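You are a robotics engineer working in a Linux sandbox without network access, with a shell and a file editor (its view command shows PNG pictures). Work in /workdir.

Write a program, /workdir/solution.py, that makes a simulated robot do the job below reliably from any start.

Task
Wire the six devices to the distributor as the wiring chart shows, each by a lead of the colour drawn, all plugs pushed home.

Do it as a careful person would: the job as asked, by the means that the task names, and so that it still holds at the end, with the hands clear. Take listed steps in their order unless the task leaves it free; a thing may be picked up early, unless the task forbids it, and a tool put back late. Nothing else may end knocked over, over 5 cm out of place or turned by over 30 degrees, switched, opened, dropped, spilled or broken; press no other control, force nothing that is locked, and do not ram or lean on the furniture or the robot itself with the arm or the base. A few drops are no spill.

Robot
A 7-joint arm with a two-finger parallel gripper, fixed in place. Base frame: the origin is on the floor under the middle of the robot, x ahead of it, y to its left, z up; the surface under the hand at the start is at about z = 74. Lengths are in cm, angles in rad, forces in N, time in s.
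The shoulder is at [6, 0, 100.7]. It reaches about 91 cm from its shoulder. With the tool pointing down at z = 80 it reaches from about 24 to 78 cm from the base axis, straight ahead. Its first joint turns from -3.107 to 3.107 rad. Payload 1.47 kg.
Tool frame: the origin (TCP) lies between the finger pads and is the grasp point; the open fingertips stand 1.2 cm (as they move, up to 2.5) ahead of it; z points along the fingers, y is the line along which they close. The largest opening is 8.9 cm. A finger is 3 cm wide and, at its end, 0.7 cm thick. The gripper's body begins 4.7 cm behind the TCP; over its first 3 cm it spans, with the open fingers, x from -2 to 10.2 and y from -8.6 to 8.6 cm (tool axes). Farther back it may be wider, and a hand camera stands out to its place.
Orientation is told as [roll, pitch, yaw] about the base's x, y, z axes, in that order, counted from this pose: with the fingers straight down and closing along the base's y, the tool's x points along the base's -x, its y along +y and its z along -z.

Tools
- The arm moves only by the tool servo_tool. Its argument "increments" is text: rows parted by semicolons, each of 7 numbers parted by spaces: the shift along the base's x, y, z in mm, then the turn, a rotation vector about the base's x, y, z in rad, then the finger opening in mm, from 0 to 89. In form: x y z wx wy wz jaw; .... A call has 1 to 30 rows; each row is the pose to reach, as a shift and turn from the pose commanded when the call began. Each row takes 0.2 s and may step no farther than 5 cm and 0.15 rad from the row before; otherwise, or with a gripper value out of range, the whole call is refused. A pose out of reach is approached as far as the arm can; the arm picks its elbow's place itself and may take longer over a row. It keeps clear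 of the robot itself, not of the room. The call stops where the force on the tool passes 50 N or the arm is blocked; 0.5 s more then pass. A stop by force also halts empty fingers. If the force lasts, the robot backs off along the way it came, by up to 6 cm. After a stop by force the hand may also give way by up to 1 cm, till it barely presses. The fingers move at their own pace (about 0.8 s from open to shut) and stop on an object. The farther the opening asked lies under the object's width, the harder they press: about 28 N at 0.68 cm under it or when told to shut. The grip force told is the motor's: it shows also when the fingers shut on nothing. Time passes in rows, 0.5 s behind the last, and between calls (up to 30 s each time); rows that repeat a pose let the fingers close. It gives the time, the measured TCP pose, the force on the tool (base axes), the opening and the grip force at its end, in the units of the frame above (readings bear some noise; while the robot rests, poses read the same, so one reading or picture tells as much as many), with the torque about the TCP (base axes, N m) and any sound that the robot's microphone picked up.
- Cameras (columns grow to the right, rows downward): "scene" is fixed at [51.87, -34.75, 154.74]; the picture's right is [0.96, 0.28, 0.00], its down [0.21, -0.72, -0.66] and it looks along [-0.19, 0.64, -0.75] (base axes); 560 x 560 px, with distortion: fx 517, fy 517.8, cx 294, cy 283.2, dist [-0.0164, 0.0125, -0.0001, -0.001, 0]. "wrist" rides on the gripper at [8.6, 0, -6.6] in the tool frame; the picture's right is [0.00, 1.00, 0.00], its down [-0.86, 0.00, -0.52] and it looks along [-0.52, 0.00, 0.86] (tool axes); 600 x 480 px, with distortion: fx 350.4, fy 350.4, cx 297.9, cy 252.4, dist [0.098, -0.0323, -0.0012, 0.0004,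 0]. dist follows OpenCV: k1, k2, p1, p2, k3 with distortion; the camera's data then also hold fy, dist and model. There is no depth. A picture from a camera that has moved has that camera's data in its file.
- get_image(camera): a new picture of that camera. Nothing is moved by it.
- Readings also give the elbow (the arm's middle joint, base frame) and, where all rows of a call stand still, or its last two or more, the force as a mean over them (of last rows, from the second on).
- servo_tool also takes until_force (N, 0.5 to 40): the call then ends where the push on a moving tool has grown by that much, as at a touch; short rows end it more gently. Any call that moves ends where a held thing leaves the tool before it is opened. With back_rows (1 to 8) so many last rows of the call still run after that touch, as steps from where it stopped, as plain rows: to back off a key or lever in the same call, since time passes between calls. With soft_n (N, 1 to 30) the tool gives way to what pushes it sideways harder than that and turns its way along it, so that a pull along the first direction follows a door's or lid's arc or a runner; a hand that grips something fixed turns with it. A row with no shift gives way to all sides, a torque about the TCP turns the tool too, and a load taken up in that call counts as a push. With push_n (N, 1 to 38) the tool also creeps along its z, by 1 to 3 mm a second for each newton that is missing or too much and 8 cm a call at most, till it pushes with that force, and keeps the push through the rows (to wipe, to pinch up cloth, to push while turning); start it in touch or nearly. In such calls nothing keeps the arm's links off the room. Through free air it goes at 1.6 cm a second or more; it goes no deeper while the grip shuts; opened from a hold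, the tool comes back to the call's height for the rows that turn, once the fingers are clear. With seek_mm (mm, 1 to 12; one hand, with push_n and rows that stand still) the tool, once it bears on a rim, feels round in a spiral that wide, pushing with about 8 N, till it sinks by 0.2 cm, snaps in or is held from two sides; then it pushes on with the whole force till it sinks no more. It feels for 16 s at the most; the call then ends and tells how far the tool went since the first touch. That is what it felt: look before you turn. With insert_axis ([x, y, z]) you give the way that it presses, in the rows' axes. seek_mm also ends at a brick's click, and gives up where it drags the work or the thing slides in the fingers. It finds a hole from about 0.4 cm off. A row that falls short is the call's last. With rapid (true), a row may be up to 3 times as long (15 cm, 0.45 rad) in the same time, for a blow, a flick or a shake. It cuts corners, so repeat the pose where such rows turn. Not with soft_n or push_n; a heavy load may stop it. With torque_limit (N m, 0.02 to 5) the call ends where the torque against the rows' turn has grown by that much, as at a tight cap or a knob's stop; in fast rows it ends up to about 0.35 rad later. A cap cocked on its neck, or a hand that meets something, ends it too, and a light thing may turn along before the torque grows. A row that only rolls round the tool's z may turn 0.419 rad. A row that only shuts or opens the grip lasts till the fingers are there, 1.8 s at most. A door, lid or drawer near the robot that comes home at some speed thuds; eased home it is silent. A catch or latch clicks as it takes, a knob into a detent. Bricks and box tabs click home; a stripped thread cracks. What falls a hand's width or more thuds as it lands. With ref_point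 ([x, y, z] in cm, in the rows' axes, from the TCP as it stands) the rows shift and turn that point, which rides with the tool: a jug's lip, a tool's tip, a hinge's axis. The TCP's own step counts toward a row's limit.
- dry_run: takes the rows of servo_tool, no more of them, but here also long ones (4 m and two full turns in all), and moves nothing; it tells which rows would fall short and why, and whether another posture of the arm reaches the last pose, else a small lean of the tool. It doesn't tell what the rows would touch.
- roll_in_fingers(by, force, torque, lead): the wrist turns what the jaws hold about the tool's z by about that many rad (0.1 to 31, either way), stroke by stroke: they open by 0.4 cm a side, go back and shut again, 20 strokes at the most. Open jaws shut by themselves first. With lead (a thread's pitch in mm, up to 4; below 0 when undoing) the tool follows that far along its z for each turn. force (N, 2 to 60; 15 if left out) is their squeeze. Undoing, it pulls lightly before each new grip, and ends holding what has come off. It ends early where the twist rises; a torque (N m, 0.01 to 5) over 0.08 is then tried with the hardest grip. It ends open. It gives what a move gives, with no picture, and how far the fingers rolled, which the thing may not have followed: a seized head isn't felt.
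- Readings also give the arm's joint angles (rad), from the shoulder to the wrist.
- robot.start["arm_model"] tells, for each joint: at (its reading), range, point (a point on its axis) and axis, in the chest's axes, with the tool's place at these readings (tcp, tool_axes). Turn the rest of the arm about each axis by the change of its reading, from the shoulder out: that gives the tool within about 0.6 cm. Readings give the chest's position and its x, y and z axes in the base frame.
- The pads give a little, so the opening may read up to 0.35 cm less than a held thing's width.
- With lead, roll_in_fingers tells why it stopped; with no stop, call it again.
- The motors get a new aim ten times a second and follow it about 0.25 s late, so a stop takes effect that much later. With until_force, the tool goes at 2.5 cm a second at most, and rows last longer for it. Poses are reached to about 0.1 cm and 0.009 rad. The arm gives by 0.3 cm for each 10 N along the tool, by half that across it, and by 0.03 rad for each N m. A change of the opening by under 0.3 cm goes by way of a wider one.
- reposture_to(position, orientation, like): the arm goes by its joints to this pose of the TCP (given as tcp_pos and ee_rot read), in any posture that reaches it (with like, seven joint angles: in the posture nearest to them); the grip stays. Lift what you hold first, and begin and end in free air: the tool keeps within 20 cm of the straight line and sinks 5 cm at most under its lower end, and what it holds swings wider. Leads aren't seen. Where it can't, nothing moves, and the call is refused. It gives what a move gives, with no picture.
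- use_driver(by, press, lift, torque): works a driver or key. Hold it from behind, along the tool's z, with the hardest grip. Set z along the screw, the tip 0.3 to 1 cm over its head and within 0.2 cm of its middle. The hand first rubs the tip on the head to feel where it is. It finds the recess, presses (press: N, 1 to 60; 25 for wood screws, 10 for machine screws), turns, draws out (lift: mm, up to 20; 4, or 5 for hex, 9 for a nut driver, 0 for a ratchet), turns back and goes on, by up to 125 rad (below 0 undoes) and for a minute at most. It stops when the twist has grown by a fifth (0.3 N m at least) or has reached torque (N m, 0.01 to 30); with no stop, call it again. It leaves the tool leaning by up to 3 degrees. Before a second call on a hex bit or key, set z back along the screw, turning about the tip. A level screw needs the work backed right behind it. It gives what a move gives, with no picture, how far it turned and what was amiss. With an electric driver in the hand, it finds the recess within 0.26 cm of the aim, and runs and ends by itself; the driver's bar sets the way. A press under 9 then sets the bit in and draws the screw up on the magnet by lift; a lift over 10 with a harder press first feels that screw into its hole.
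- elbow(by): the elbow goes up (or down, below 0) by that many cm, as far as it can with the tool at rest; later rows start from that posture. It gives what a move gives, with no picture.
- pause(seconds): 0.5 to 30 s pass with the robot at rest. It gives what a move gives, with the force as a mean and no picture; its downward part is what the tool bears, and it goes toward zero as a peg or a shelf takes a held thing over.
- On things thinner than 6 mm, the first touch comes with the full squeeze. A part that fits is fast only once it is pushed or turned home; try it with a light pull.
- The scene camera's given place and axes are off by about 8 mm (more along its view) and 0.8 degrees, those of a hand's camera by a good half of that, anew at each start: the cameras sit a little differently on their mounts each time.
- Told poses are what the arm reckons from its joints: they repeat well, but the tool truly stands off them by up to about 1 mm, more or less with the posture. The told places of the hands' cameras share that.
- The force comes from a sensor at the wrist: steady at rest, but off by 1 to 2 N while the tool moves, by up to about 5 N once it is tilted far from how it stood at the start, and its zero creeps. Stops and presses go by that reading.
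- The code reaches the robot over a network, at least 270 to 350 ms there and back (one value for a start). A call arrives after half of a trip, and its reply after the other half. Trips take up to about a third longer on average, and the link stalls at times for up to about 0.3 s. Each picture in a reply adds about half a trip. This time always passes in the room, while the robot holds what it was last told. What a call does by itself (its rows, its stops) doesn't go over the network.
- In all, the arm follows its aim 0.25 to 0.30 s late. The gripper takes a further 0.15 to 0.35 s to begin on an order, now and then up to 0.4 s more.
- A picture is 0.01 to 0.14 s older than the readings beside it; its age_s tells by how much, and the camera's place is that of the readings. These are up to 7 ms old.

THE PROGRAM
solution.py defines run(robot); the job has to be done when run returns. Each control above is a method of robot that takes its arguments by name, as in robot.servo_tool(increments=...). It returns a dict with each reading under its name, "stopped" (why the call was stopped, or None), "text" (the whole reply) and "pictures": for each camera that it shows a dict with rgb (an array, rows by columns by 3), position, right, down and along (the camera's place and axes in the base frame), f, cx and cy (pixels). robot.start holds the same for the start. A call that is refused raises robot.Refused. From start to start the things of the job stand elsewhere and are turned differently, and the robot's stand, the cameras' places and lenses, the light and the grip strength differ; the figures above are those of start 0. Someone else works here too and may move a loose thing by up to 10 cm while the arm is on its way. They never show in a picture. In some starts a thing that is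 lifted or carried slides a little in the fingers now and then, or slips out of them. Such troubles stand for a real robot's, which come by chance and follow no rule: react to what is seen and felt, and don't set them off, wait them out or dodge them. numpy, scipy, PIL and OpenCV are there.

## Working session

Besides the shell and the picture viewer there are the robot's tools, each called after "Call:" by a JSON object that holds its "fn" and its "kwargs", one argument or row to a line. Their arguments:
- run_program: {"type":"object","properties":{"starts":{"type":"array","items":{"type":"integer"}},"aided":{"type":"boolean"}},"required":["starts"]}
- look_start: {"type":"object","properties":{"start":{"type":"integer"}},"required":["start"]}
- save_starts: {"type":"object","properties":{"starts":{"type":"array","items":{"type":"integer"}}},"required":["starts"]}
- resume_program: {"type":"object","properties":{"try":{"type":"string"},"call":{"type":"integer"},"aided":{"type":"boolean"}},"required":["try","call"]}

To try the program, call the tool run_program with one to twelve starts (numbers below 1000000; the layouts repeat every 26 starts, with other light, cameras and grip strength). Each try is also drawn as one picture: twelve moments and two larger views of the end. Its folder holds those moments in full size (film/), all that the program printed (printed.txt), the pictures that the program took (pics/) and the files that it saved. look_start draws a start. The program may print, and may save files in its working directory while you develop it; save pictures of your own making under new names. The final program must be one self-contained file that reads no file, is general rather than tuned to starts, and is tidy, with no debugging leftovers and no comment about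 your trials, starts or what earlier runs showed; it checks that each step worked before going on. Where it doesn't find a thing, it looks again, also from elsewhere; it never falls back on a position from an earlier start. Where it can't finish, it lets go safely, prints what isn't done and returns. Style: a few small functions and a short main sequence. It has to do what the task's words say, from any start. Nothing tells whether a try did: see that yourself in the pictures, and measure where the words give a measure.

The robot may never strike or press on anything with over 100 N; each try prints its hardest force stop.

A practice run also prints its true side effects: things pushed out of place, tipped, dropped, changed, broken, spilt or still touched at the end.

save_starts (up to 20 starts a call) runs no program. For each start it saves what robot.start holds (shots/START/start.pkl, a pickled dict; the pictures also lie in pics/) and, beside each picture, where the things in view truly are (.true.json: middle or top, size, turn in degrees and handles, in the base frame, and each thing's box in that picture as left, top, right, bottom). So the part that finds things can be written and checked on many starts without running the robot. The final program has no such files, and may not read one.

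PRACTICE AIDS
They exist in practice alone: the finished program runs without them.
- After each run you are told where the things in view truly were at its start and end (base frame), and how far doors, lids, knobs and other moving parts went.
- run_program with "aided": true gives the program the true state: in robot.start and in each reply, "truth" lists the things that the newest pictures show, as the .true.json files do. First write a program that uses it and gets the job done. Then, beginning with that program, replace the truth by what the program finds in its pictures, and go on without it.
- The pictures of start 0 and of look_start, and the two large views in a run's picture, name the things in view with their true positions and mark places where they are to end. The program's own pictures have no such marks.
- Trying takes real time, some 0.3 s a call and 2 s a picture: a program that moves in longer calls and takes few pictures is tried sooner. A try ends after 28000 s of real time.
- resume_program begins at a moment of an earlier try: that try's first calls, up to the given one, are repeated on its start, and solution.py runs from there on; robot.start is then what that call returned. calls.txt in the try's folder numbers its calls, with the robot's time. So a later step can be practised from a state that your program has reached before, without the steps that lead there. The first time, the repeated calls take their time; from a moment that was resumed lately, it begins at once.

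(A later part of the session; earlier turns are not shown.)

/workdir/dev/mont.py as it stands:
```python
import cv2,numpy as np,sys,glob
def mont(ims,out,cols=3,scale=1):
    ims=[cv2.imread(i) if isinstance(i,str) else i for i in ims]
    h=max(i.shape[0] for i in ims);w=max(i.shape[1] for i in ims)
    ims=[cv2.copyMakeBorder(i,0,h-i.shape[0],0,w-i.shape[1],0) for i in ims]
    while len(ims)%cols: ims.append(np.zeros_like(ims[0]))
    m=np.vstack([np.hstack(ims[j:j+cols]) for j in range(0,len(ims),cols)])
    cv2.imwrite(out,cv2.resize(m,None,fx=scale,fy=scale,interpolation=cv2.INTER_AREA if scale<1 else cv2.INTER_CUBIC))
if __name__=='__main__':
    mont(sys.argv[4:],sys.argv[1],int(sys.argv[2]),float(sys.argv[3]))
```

View /workdir/tmp/m0.png

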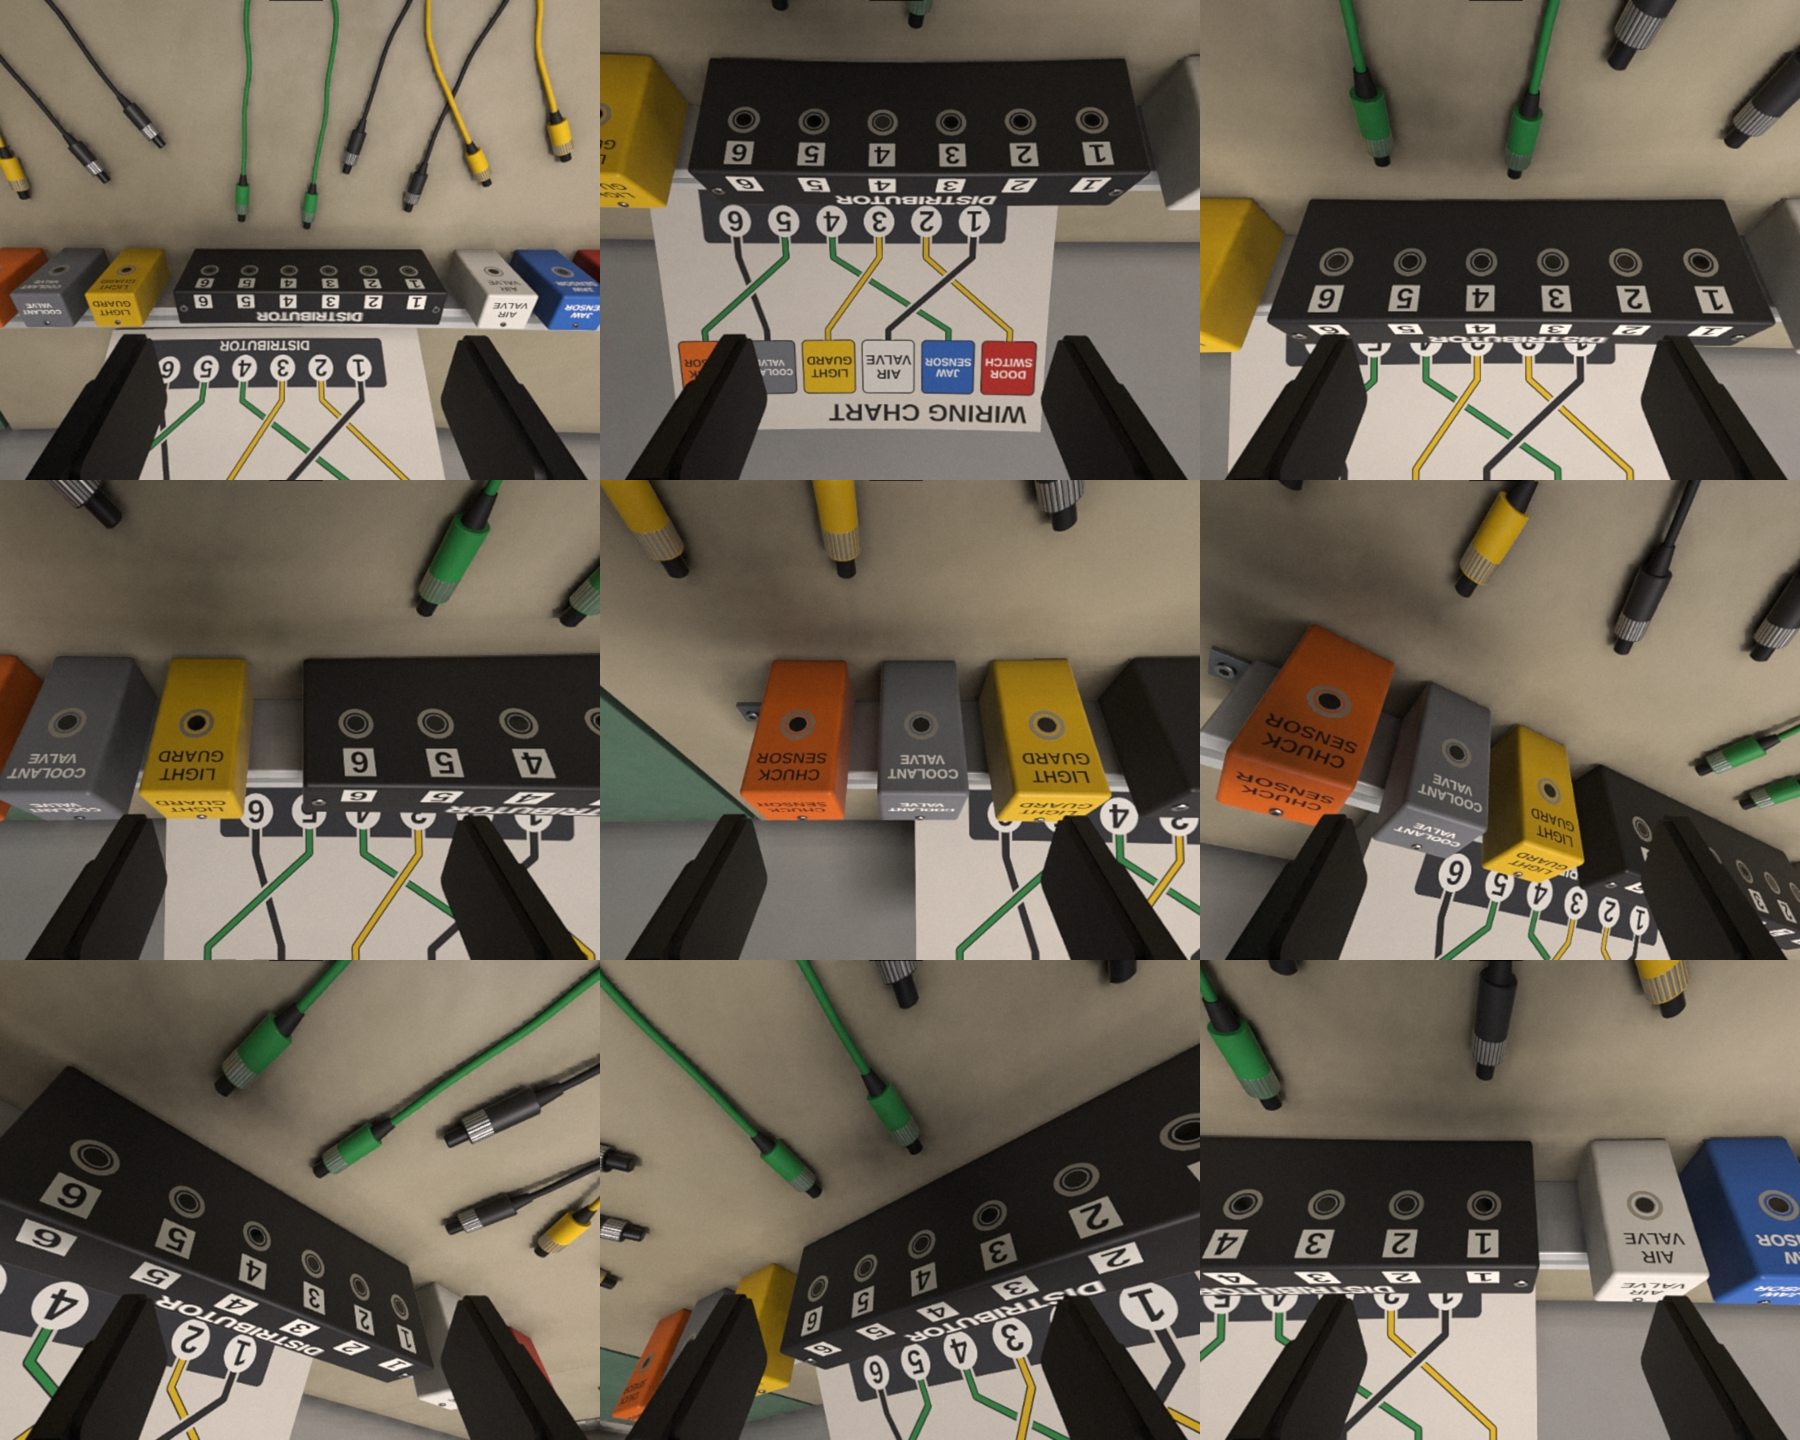

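View /workdir/tmp/m1.png

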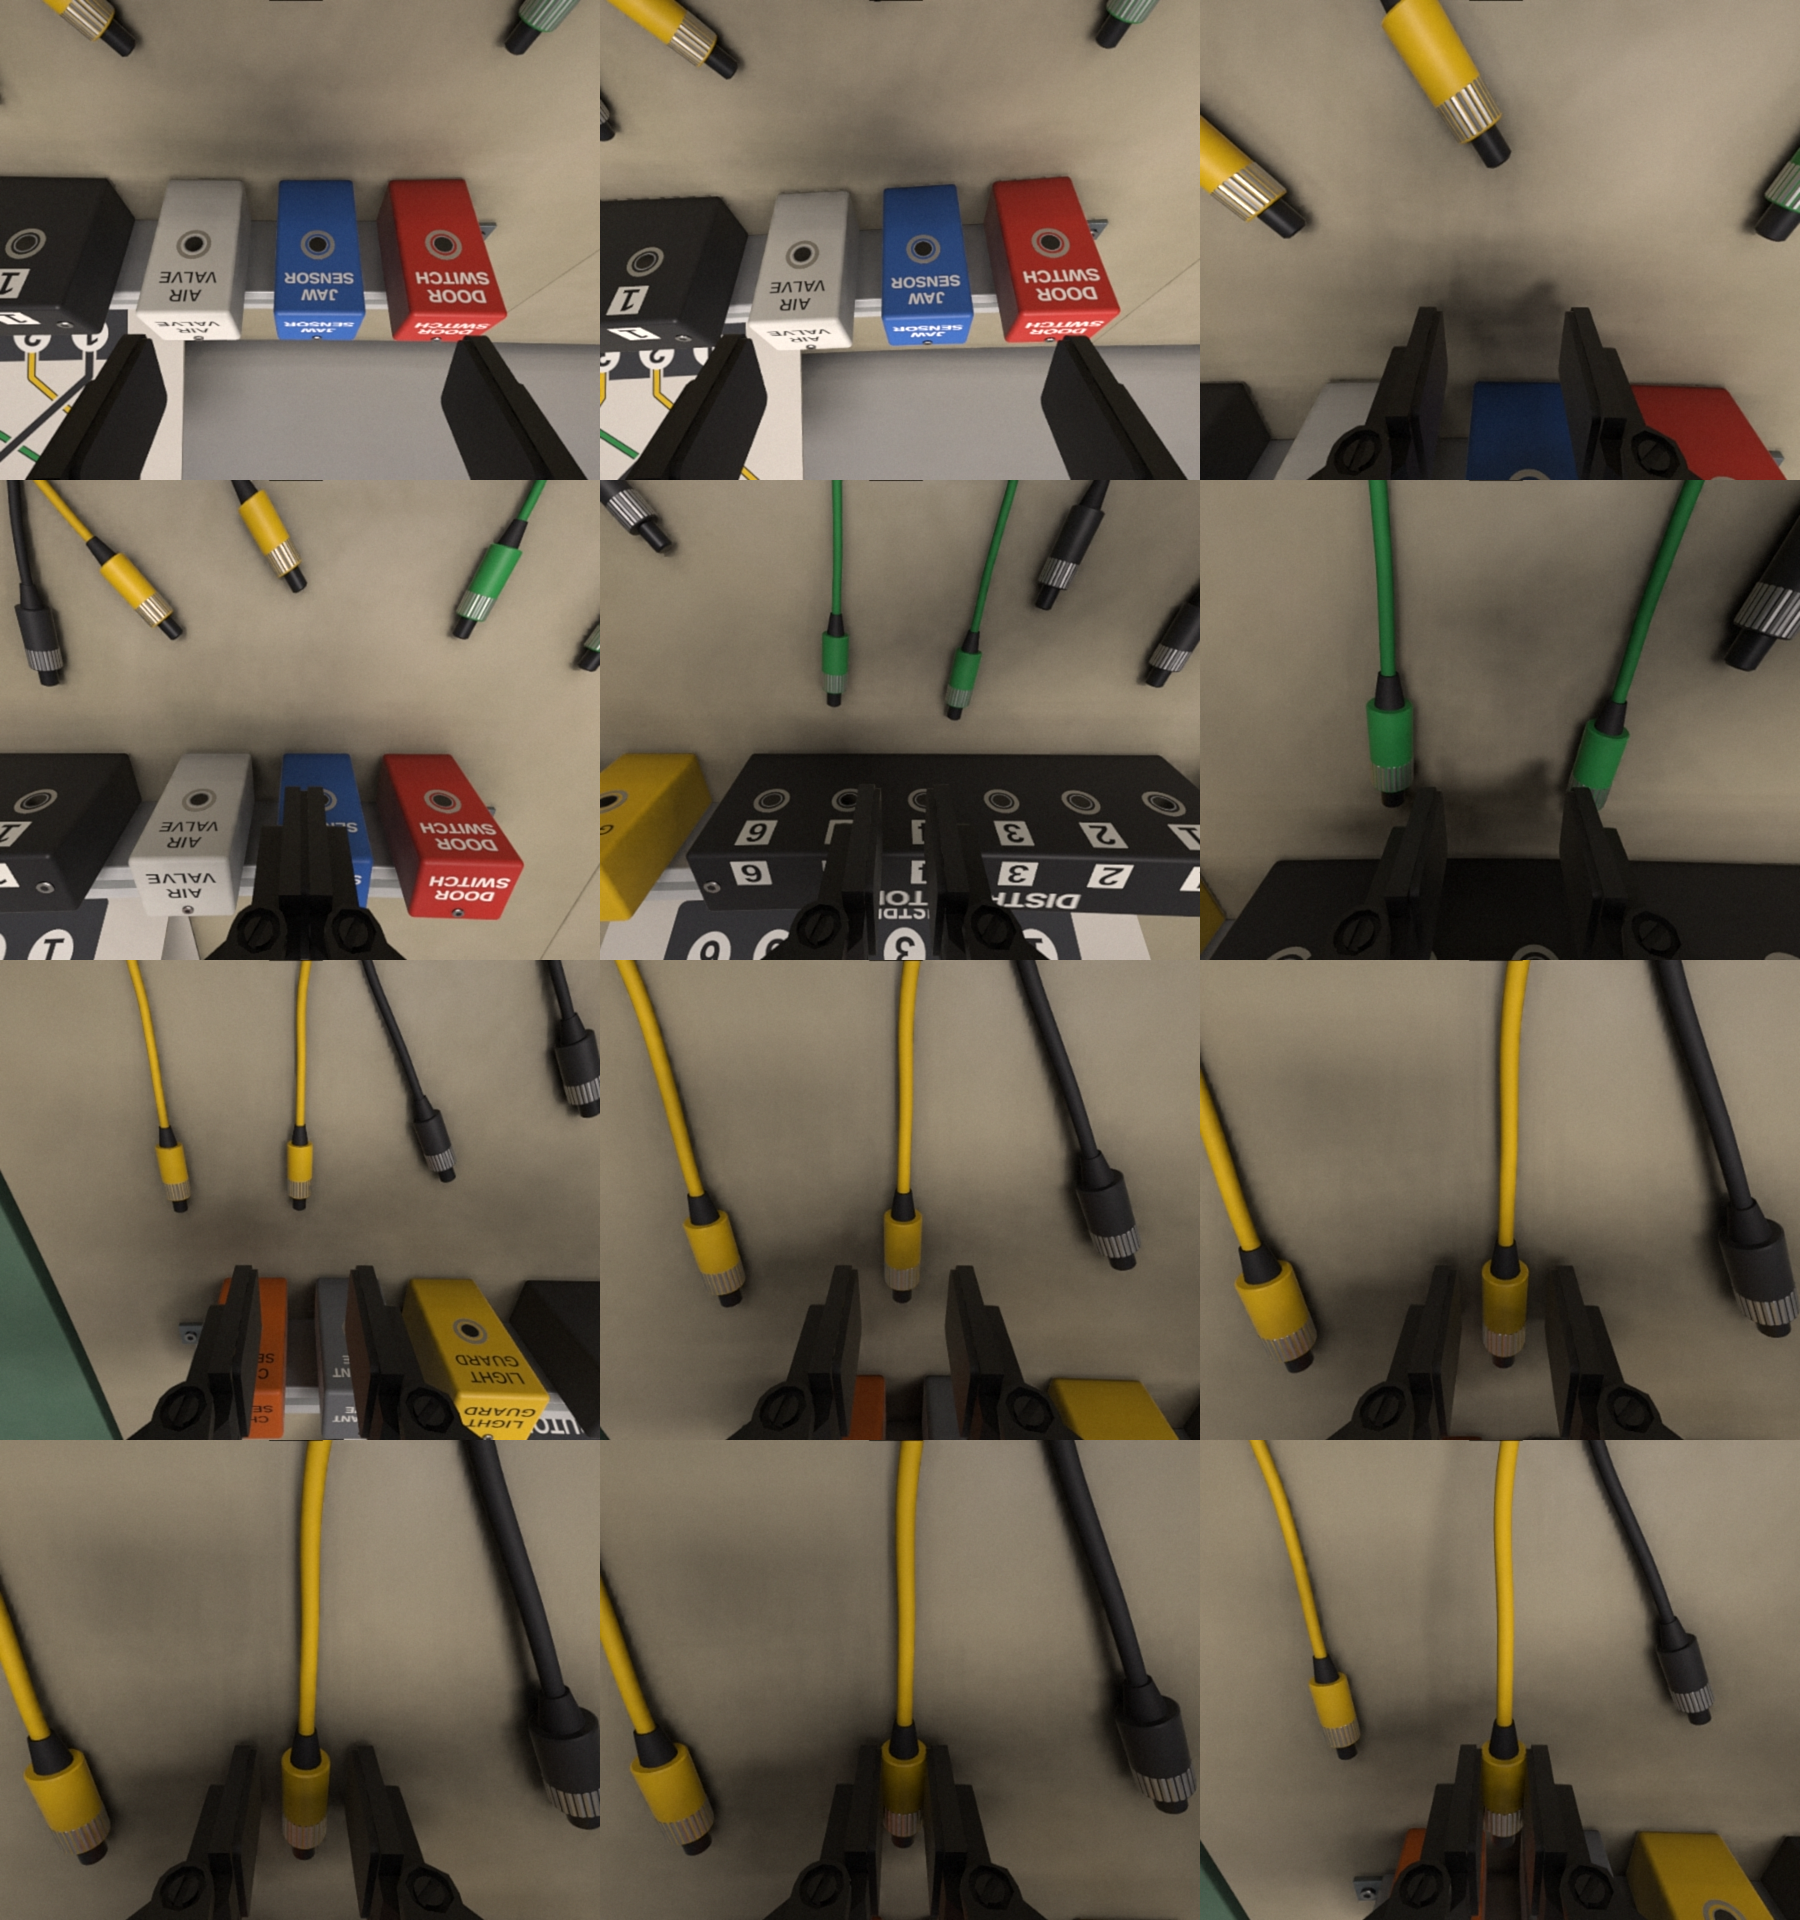

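```bash
cd /workdir; cat > dev/geo1.py <<'EOF'
import sys;sys.path.insert(0,'dev')
from base import *
from mont import mont
np.set_printoptions(precision=3,suppress=True)
log=pickle.load(open('runs/003_start21/log.pkl','rb'))
def proj(p,X):
    d=X-p['position']; x=d@p['right'];y=d@p['down'];z=d@p['along'];x=x/z;y=y/z
    k1,k2,p1,p2,k3=p['dist'];r=x*x+y*y;g=1+k1*r+k2*r*r
    return np.stack([p['cx']+p['f']*(x*g+2*p1*x*y+p2*(r+2*x*x)),p['cy']+p['fy']*(y*g+p1*(r+2*y*y)+2*p2*x*y)],-1)
for pos,ax,p in log[:8]:
    print(ax.T@(p['position']-pos), ax.T@p['right'],ax.T@p['along'])
ims=[]
for i in [0,1,2,3,4,5,6,7,8,9,12,13]:
    p=log[i][2]
    Y,Z=np.meshgrid(np.arange(42,-36,-.045),np.arange(83,73,-.045))
    uv=proj(p,np.stack([Y*0+59.2,Y,Z],-1)).astype(np.float32)
    ims.append(cv2.remap(p['rgb'][...,::-1].copy(),uv,None,cv2.INTER_CUBIC))
mont(ims[:9],'tmp/m0.png',1)
EOF
python3 dev/geo1.py; python3 -c "
import pickle
for i in range(8):
    w=pickle.load(open(f'shots/{i}/start.pkl','rb'))['pictures']['wrist']; print(w['cx'],w['cy'],w['fy'],w['dist'])"
```

```text
[ 8.684  0.069 -6.653] [ 0.002  1.    -0.002] [-0.52   0.003  0.854]
[ 8.732  0.004 -6.587] [-0.     1.     0.002] [-0.519 -0.002  0.855]
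[ 8.638 -0.03  -6.79 ] [-0.     1.     0.001] [-0.518 -0.001  0.855]
[ 8.67   0.008 -6.701] [-0.002  1.     0.002] [-0.518 -0.003  0.855]
[ 8.627  0.003 -6.704] [-0.001  1.     0.002] [-0.518 -0.002  0.855]
[ 8.635  0.021 -6.754] [0.003 1.    0.   ] [-0.517  0.001  0.856]
[ 8.664 -0.002 -6.699] [ 0.001  1.    -0.002] [-0.519  0.002  0.855]
[ 8.608 -0.012 -6.683] [-0.001  1.    -0.   ] [-0.517  0.     0.856]
297.9 252.4 350.4 [ 0.098  -0.0323 -0.0012  0.0004  0.    ]
297.9 252.4 350.4 [ 0.098  -0.0323 -0.0012  0.0004  0.    ]
297.9 252.4 350.4 [ 0.098  -0.0323 -0.0012  0.0004  0.    ]
297.9 252.4 350.4 [ 0.098  -0.0323 -0.0012  0.0004  0.    ]
297.9 252.4 350.4 [ 0.098  -0.0323 -0.0012  0.0004  0.    ]
297.9 252.4 350.4 [ 0.098  -0.0323 -0.0012  0.0004  0.    ]
297.9 252.4 350.4 [ 0.098  -0.0323 -0.0012  0.0004  0.    ]
297.9 252.4 350.4 [ 0.098  -0.0323 -0.0012  0.0004  0.    ]
```

View /workdir/tmp/m0.png

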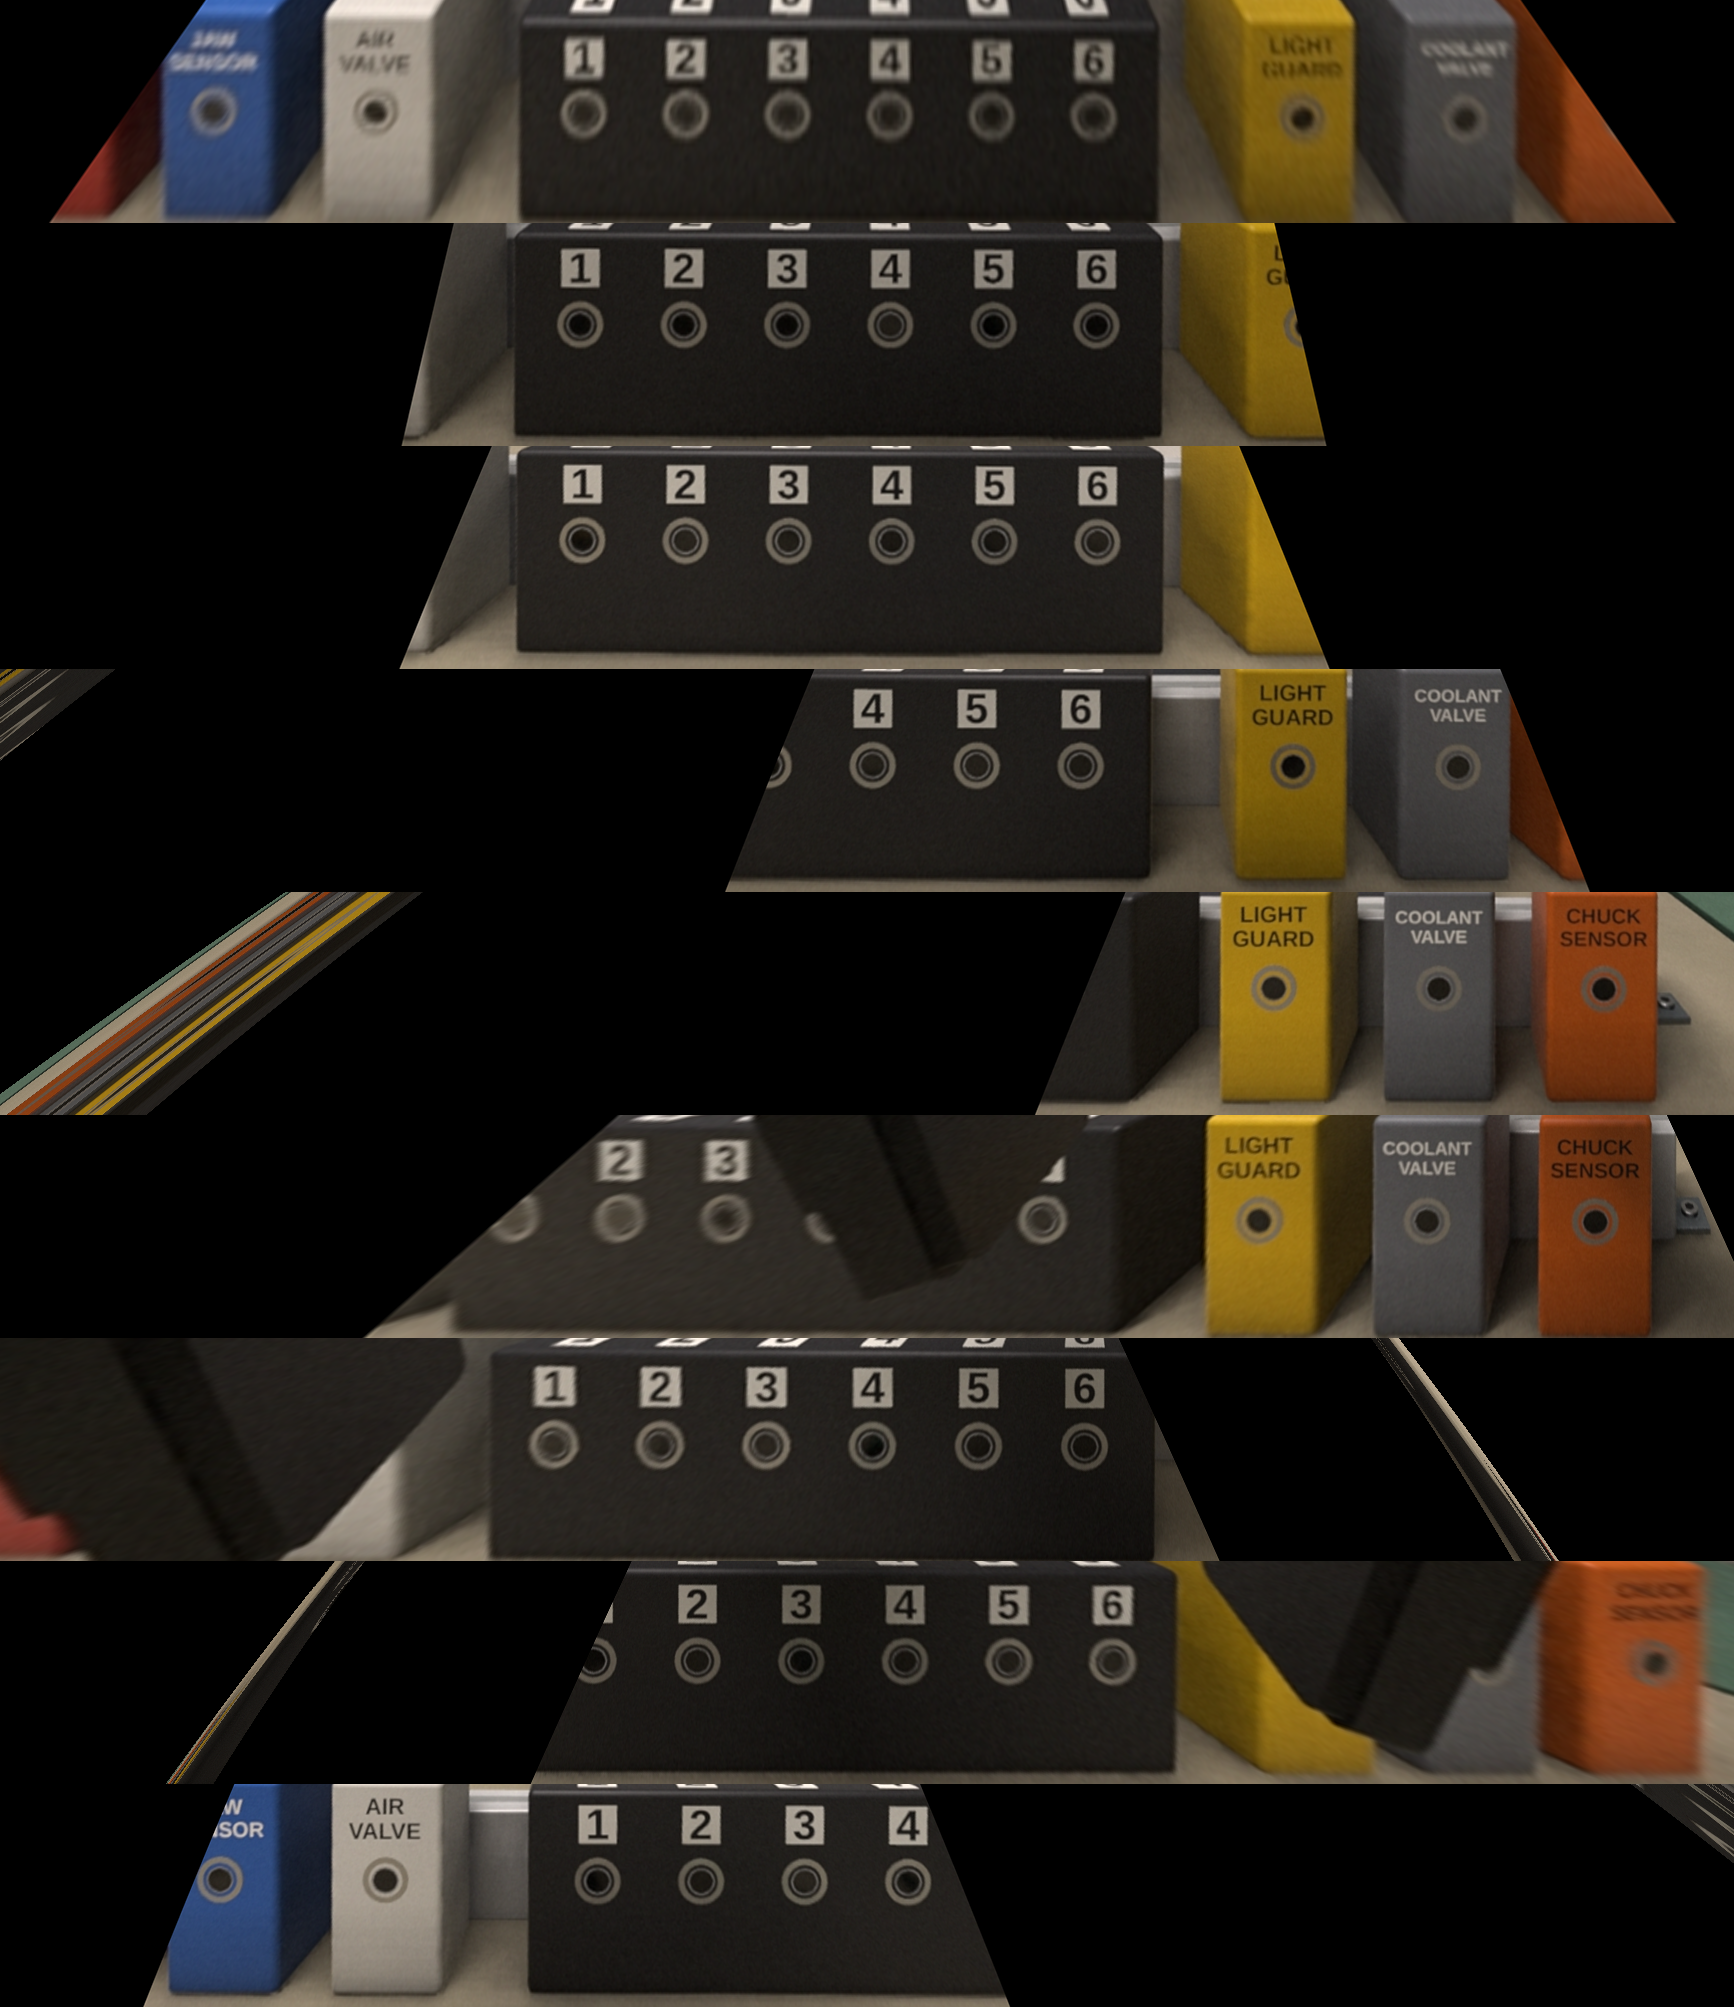

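```bash
cd /workdir; cat > dev/geo2.py <<'EOF'
import sys;sys.path.insert(0,'dev')
from base import *
from scipy.optimize import least_squares
np.set_printoptions(precision=3,suppress=True,linewidth=200)
class View:
    def __init__(s,p,mount=np.zeros(6)):
        s.p=p; s.rgb=p['rgb']
        A=np.stack([p['right'],p['down'],p['along']],1)
        s.axes=A@Rot.from_rotvec(mount[3:]).as_matrix(); s.pos=p['position']+A@mount[:3]
    def project(s,X):
        p=s.p;c=(X-s.pos)@s.axes;x=c[...,0]/c[...,2];y=c[...,1]/c[...,2]
        k1,k2,p1,p2,k3=p['dist'];r=np.minimum(x*x+y*y,2);g=1+k1*r+k2*r*r
        return np.stack([p['cx']+p['f']*(x*g+2*p1*x*y+p2*(r+2*x*x)),p['cy']+p['fy']*(y*g+p1*(r+2*y*y)+2*p2*x*y)],-1)
    def sample(s,X): return cv2.remap(s.rgb.astype(np.float32),s.project(X).astype(np.float32),None,cv2.INTER_CUBIC)
def ring(v,c,left,reach=1.6):
    st=.04;n=int((reach+1.2)/st);a=np.arange(-n,n+1)*st
    X=c+a[None,:,None]*left+a[:,None,None]*np.array([0,0,1.])
    im=cv2.GaussianBlur(v.sample(X),(0,0),1)
    gx=cv2.Sobel(im,-1,1,0);gy=cv2.Sobel(im,-1,0,1)
    z=((gx+1j*gy)**2).sum(2); z/=np.sqrt(np.abs(z))+1e-6
    k=np.arange(-30,31)*st;q=k[None]+1j*k[:,None];r=np.abs(q)
    ker=sum(np.exp(-.5*((r-r0)/.06)**2) for r0 in (.5,.72,1.0))*q**2/(r*r+1e-9)
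    f=lambda z:np.dstack([z.real,z.imag]).astype(np.float32)
    S=cv2.matchTemplate(f(z),f(ker),cv2.TM_CCORR_NORMED)
    _,m,_,(x,y)=cv2.minMaxLoc(S[1:-1,1:-1]);x+=1;y+=1
    sub=lambda a,b,c:.5*(a-c)/(a-2*b+c-1e-9)
    fx=x+sub(*S[y,x-1:x+2])+30-n;fy=y+sub(*S[y-1:y+2,x])+30-n
    return c+fx*st*left+fy*st*np.array([0,0,1.]),m
if __name__=='__main__':
    log=pickle.load(open(sys.argv[1],'rb'))
    U=np.array([35,27.8,20.6,11.25,6.75,2.25]);U=np.r_[U,-U[::-1]]
    S0=np.stack([U*0+59,U+4.4,U*0+78.4],1)
    obs=[]
    for i,(_,_,p) in enumerate(log):
        v=View(p)
        for j,c in enumerate(S0):
            uv=v.project(c)
            if 20<uv[0]<580 and 20<uv[1]<460:
                X,m=ring(v,c,np.array([0,1.,0]))
                if m>.55: obs.append((i,j,v.project(X),m))
                else: print('low',i,j,m)
    def res(x):
        V={i:View(log[i][2],x[:6]) for i in {o[0] for o in obs}};S=x[6:].reshape(12,3)
        return np.concatenate([V[i].project(S[j])-uv for i,j,uv,m in obs])
    r=least_squares(res,np.r_[np.zeros(6),S0.ravel()],loss='soft_l1')
    print(r.x[:6]);S=r.x[6:].reshape(12,3);print(S,np.diff(S[:,1]))
    print(np.sqrt(np.diag(np.linalg.pinv(r.jac.T@r.jac)))[:9])
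    e=r.fun.reshape(-1,2)
    for i in sorted({o[0] for o in obs}):
        print(i,' '.join(f'{o[1]}:({d[0]:.1f},{d[1]:.1f};{o[3]:.2f})' for o,d in zip(obs,e) if o[0]==i))
EOF
python3 dev/geo2.py runs/003_start21/log.pkl
```

```text
low 5 4 0.11835315823554993
low 5 5 0.14189951121807098
low 5 6 0.18143826723098755
low 5 7 0.2937929630279541
low 6 0 0.18402285873889923
low 6 1 0.19233527779579163
low 6 2 0.19852446019649506
low 7 9 0.2441391795873642
low 7 10 0.2770949900150299
low 12 1 0.4131167232990265
low 15 10 0.2037024348974228
low 15 11 0.14657755196094513
[-0.175 -0.217  0.016  0.    -0.003 -0.003]
[[ 57.989  37.892  79.166]
 [ 58.083  30.941  79.099]
 [ 58.092  23.939  79.085]
 [ 58.08   14.944  79.085]
 [ 58.063  10.533  79.091]
 [ 58.06    6.136  79.09 ]
 [ 58.054   1.736  79.091]
 [ 58.032  -2.664  79.108]
 [ 58.034  -7.051  79.106]
 [ 58.053 -16.059  79.086]
 [ 58.036 -23.05   79.097]
 [ 58.023 -30.038  79.113]] [-6.951 -7.002 -8.995 -4.411 -4.397 -4.4   -4.4   -4.387 -9.008 -6.991 -6.989]
[0.049 0.064 0.034 0.002 0.001 0.001 0.199 0.106 0.155]
0 1:(0.2,0.0;0.83) 2:(0.1,-0.0;0.72) 3:(0.1,-0.0;0.77) 4:(0.0,-0.1;0.76) 5:(0.1,-0.0;0.79) 6:(0.1,-0.1;0.78) 7:(0.1,-0.1;0.79) 8:(0.1,-0.1;0.76) 9:(0.0,0.1;0.69) 10:(-0.0,0.1;0.79)
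1 3:(0.2,0.4;0.90) 4:(0.1,0.3;0.90) 5:(0.0,0.3;0.90) 6:(-0.0,0.2;0.89) 7:(-0.2,0.2;0.90) 8:(-0.2,0.3;0.91)
2 3:(0.7,-0.1;0.92) 4:(0.6,-0.2;0.91) 5:(0.6,-0.2;0.91) 6:(0.5,-0.2;0.91) 7:(0.3,-0.1;0.91) 8:(0.4,-0.1;0.91)
3 6:(-0.3,0.1;0.90) 7:(-0.1,0.1;0.91) 8:(0.1,0.1;0.90) 9:(-0.1,0.1;0.85) 10:(-0.0,0.2;0.88)
4 9:(-0.1,-0.3;0.84) 10:(0.1,-0.2;0.76) 11:(0.0,-0.1;0.84)
5 8:(0.1,-0.2;0.71) 9:(-0.2,-0.2;0.76) 10:(-0.1,-0.0;0.81) 11:(-0.0,0.1;0.83)
6 3:(-0.1,-0.1;0.71) 4:(0.0,-0.0;0.76) 5:(-0.0,-0.0;0.79) 6:(-0.0,-0.1;0.84) 7:(-0.1,-0.1;0.84) 8:(-0.1,0.1;0.86)
7 4:(-0.0,-0.0;0.92) 5:(0.1,-0.0;0.90) 6:(0.0,-0.0;0.89) 7:(-0.2,0.0;0.87) 8:(0.0,0.0;0.84) 11:(-0.0,0.1;0.71)
8 1:(-0.1,0.2;0.80) 2:(0.1,0.1;0.84) 3:(0.2,0.0;0.90) 4:(-0.1,0.1;0.91) 5:(-0.1,0.1;0.91) 6:(-0.3,0.1;0.91)
9 0:(0.2,-0.0;0.93) 1:(0.2,-0.1;0.91) 2:(0.1,-0.2;0.87) 3:(-0.0,-0.2;0.91)
10 0:(-0.3,0.0;0.91) 1:(-0.2,-0.1;0.91) 2:(-0.3,-0.2;0.87) 3:(-0.4,-0.2;0.91)
12 0:(0.2,0.0;0.90) 2:(0.0,0.4;0.80) 3:(0.1,0.5;0.86)
13 3:(-0.7,0.1;0.84) 4:(-0.6,-0.0;0.87) 5:(-0.5,-0.1;0.87) 6:(0.2,-0.1;0.59) 7:(0.1,-0.2;0.73) 8:(-0.2,-0.3;0.87)
15 9:(0.5,0.3;0.83)
```

```bash
cd /workdir; cat > dev/coarse.py <<'EOF'
import sys;sys.path.insert(0,'dev')
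from geo2 import *
from mont import mont
import json
U=np.array([34,27,20,11,6.6,2.2]);U=np.r_[U,-U[::-1]]
def find_rail(v,table=74.):
    h,s,b=cv2.split(cv2.cvtColor(cv2.GaussianBlur(v.rgb,(0,0),1),cv2.COLOR_RGB2HSV).astype(np.float32))
    level=np.percentile(b,70)
    vivid=(s>120)&(b>.4*level)
    hue=(h+20)%180-20
    masks=[vivid&(hue>lo)&(hue<=hi) for lo,hi in ((-10,5),(5,17),(17,35),(98,118))]+[(b<.5*level)&(s<110)]
    masks=np.dstack([cv2.GaussianBlur(m.astype(np.float32),(0,0),2.5) for m in masks])
    masks[[0,-1]]=0;masks[:,[0,-1]]=0
    def at(X):
        uv=np.clip(np.rint(v.project(X)),0,np.array(masks.shape[1::-1])-1).astype(int)
        return masks[uv[...,1],uv[...,0]]
    g=np.mgrid[-30:90:1.,-90:90:1.].reshape(2,-1).T;g=np.c_[g,np.full(len(g),table+5)]
    g=g[(at(g)[:,4]>.3)&(np.hypot(g[:,0],g[:,1])<90)]
    best=(-1,)
    for yaw in np.arange(-np.pi,np.pi,.03):
        R=Rot.from_euler('z',yaw).as_matrix()
        c=g[g[:,:2]@R[:2,0]>35]
        if not len(c):continue
        m=at(c[:,None]+np.c_[U*0+2.2,U,U*0]@R.T)
        sc=m[:,[0,1,2,9,10,11],:4].max(1).sum(1)+2*m[:,3:9,4].mean(1)
        k=sc.argmax()
        if sc[k]>best[0]:best=(sc[k],c[k],yaw)
    return best
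if __name__=='__main__':
  ims=[];out={}
  for i in range(26):
    d=pickle.load(open(f'shots/{i}/start.pkl','rb'));v=View(d['pictures']['scene'])
    t=time.time();sc,c,yaw=find_rail(v);R=Rot.from_euler('z',yaw).as_matrix();S=c+U[:,None]*R[:,1]
    out[i]=(c,yaw)
    print(i,round(sc,2),c,round(yaw,2),'shoulder in rail',(([6,0,79]-c)@R)[:2].round(),np.hypot(S[:,0]-6,S[:,1])[[0,5,11]].round(),round(time.time()-t,1))
    im=v.rgb[...,::-1].copy()
    for uv in v.project(S):cv2.circle(im,tuple(uv.astype(int)),2,(255,0,255),-1)
    ims.append(im)
  mont(ims,'tmp/m0.png',6,.55);pickle.dump(out,open('tmp/rails.pkl','wb'))
EOF
python3 dev/coarse.py
```

```text
0 5.53 [41. 43. 79.] 0.88 shoulder in rail [-55.  -1.] [65. 56. 65.] 0.1
1 5.51 [51. 42. 79.] 0.82 shoulder in rail [-61.   4.] [68. 61. 72.] 0.1
2 5.91 [45. 40. 79.] 0.79 shoulder in rail [-56.  -1.] [66. 56. 65.] 0.1
3 5.62 [55. -9. 79.] 0.07 shoulder in rail [-48.  12.] [53. 49. 67.] 0.1
4 5.47 [46. 34. 79.] 0.85 shoulder in rail [-52.   8.] [58. 52. 67.] 0.1
5 5.69 [51. 33. 79.] 0.76 shoulder in rail [-55.   7.] [62. 56. 69.] 0.1
6 5.97 [46. 41. 79.] 0.82 shoulder in rail [-57.   1.] [66. 57. 67.] 0.1
7 5.94 [42. 52. 79.] 0.82 shoulder in rail [-63.  -9.] [76. 64. 67.] 0.1
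8 5.95 [45. 39. 79.] 0.79 shoulder in rail [-55.   0.] [65. 55. 65.] 0.1
9 5.71 [54. 34. 79.] 0.79 shoulder in rail [-58.  10.] [63. 58. 73.] 0.1
10 5.8 [57. -1. 79.] 0.01 shoulder in rail [-51.   1.] [61. 51. 62.] 0.1
11 5.81 [44. 41. 79.] 0.79 shoulder in rail [-56.  -2.] [66. 56. 64.] 0.1
12 5.99 [54. 39. 79.] 0.79 shoulder in rail [-61.   7.] [67. 62. 74.] 0.1
13 5.78 [53.  5. 79.] 0.07 shoulder in rail [-47.  -2.] [59. 47. 57.] 0.1
14 5.61 [49. 36. 79.] 0.76 shoulder in rail [-56.   3.] [64. 56. 67.] 0.1
15 5.72 [52. 40. 79.] 0.79 shoulder in rail [-61.   4.] [68. 61. 72.] 0.1
16 5.03 [46. 39. 79.] 0.85 shoulder in rail [-56.   4.] [63. 56. 68.] 0.1
17 5.64 [48. 44. 79.] 0.79 shoulder in rail [-61.  -1.] [70. 61. 69.] 0.1
18 5.92 [50. 39. 79.] 0.76 shoulder in rail [-59.   2.] [67. 59. 69.] 0.1
19 5.69 [47. 46. 79.] 0.79 shoulder in rail [-62.  -3.] [72. 62. 69.] 0.1
20 5.76 [52. 33. 79.] 0.79 shoulder in rail [-56.   9.] [61. 56. 71.] 0.1
21 5.83 [54.  0. 79.] 0.01 shoulder in rail [-48.   0.] [59. 48. 59.] 0.1
22 5.44 [60. -5. 79.] 0.04 shoulder in rail [-54.   7.] [60. 54. 68.] 0.1
23 5.96 [41. 43. 79.] 0.79 shoulder in rail [-55.  -5.] [68. 56. 62.] 0.1
24 5.97 [55. 33. 79.] 0.79 shoulder in rail [-58.  11.] [62. 59. 74.] 0.1
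25 5.28 [55. 40. 79.] 0.85 shoulder in rail [-62.  10.] [67. 63. 77.] 0.1
```

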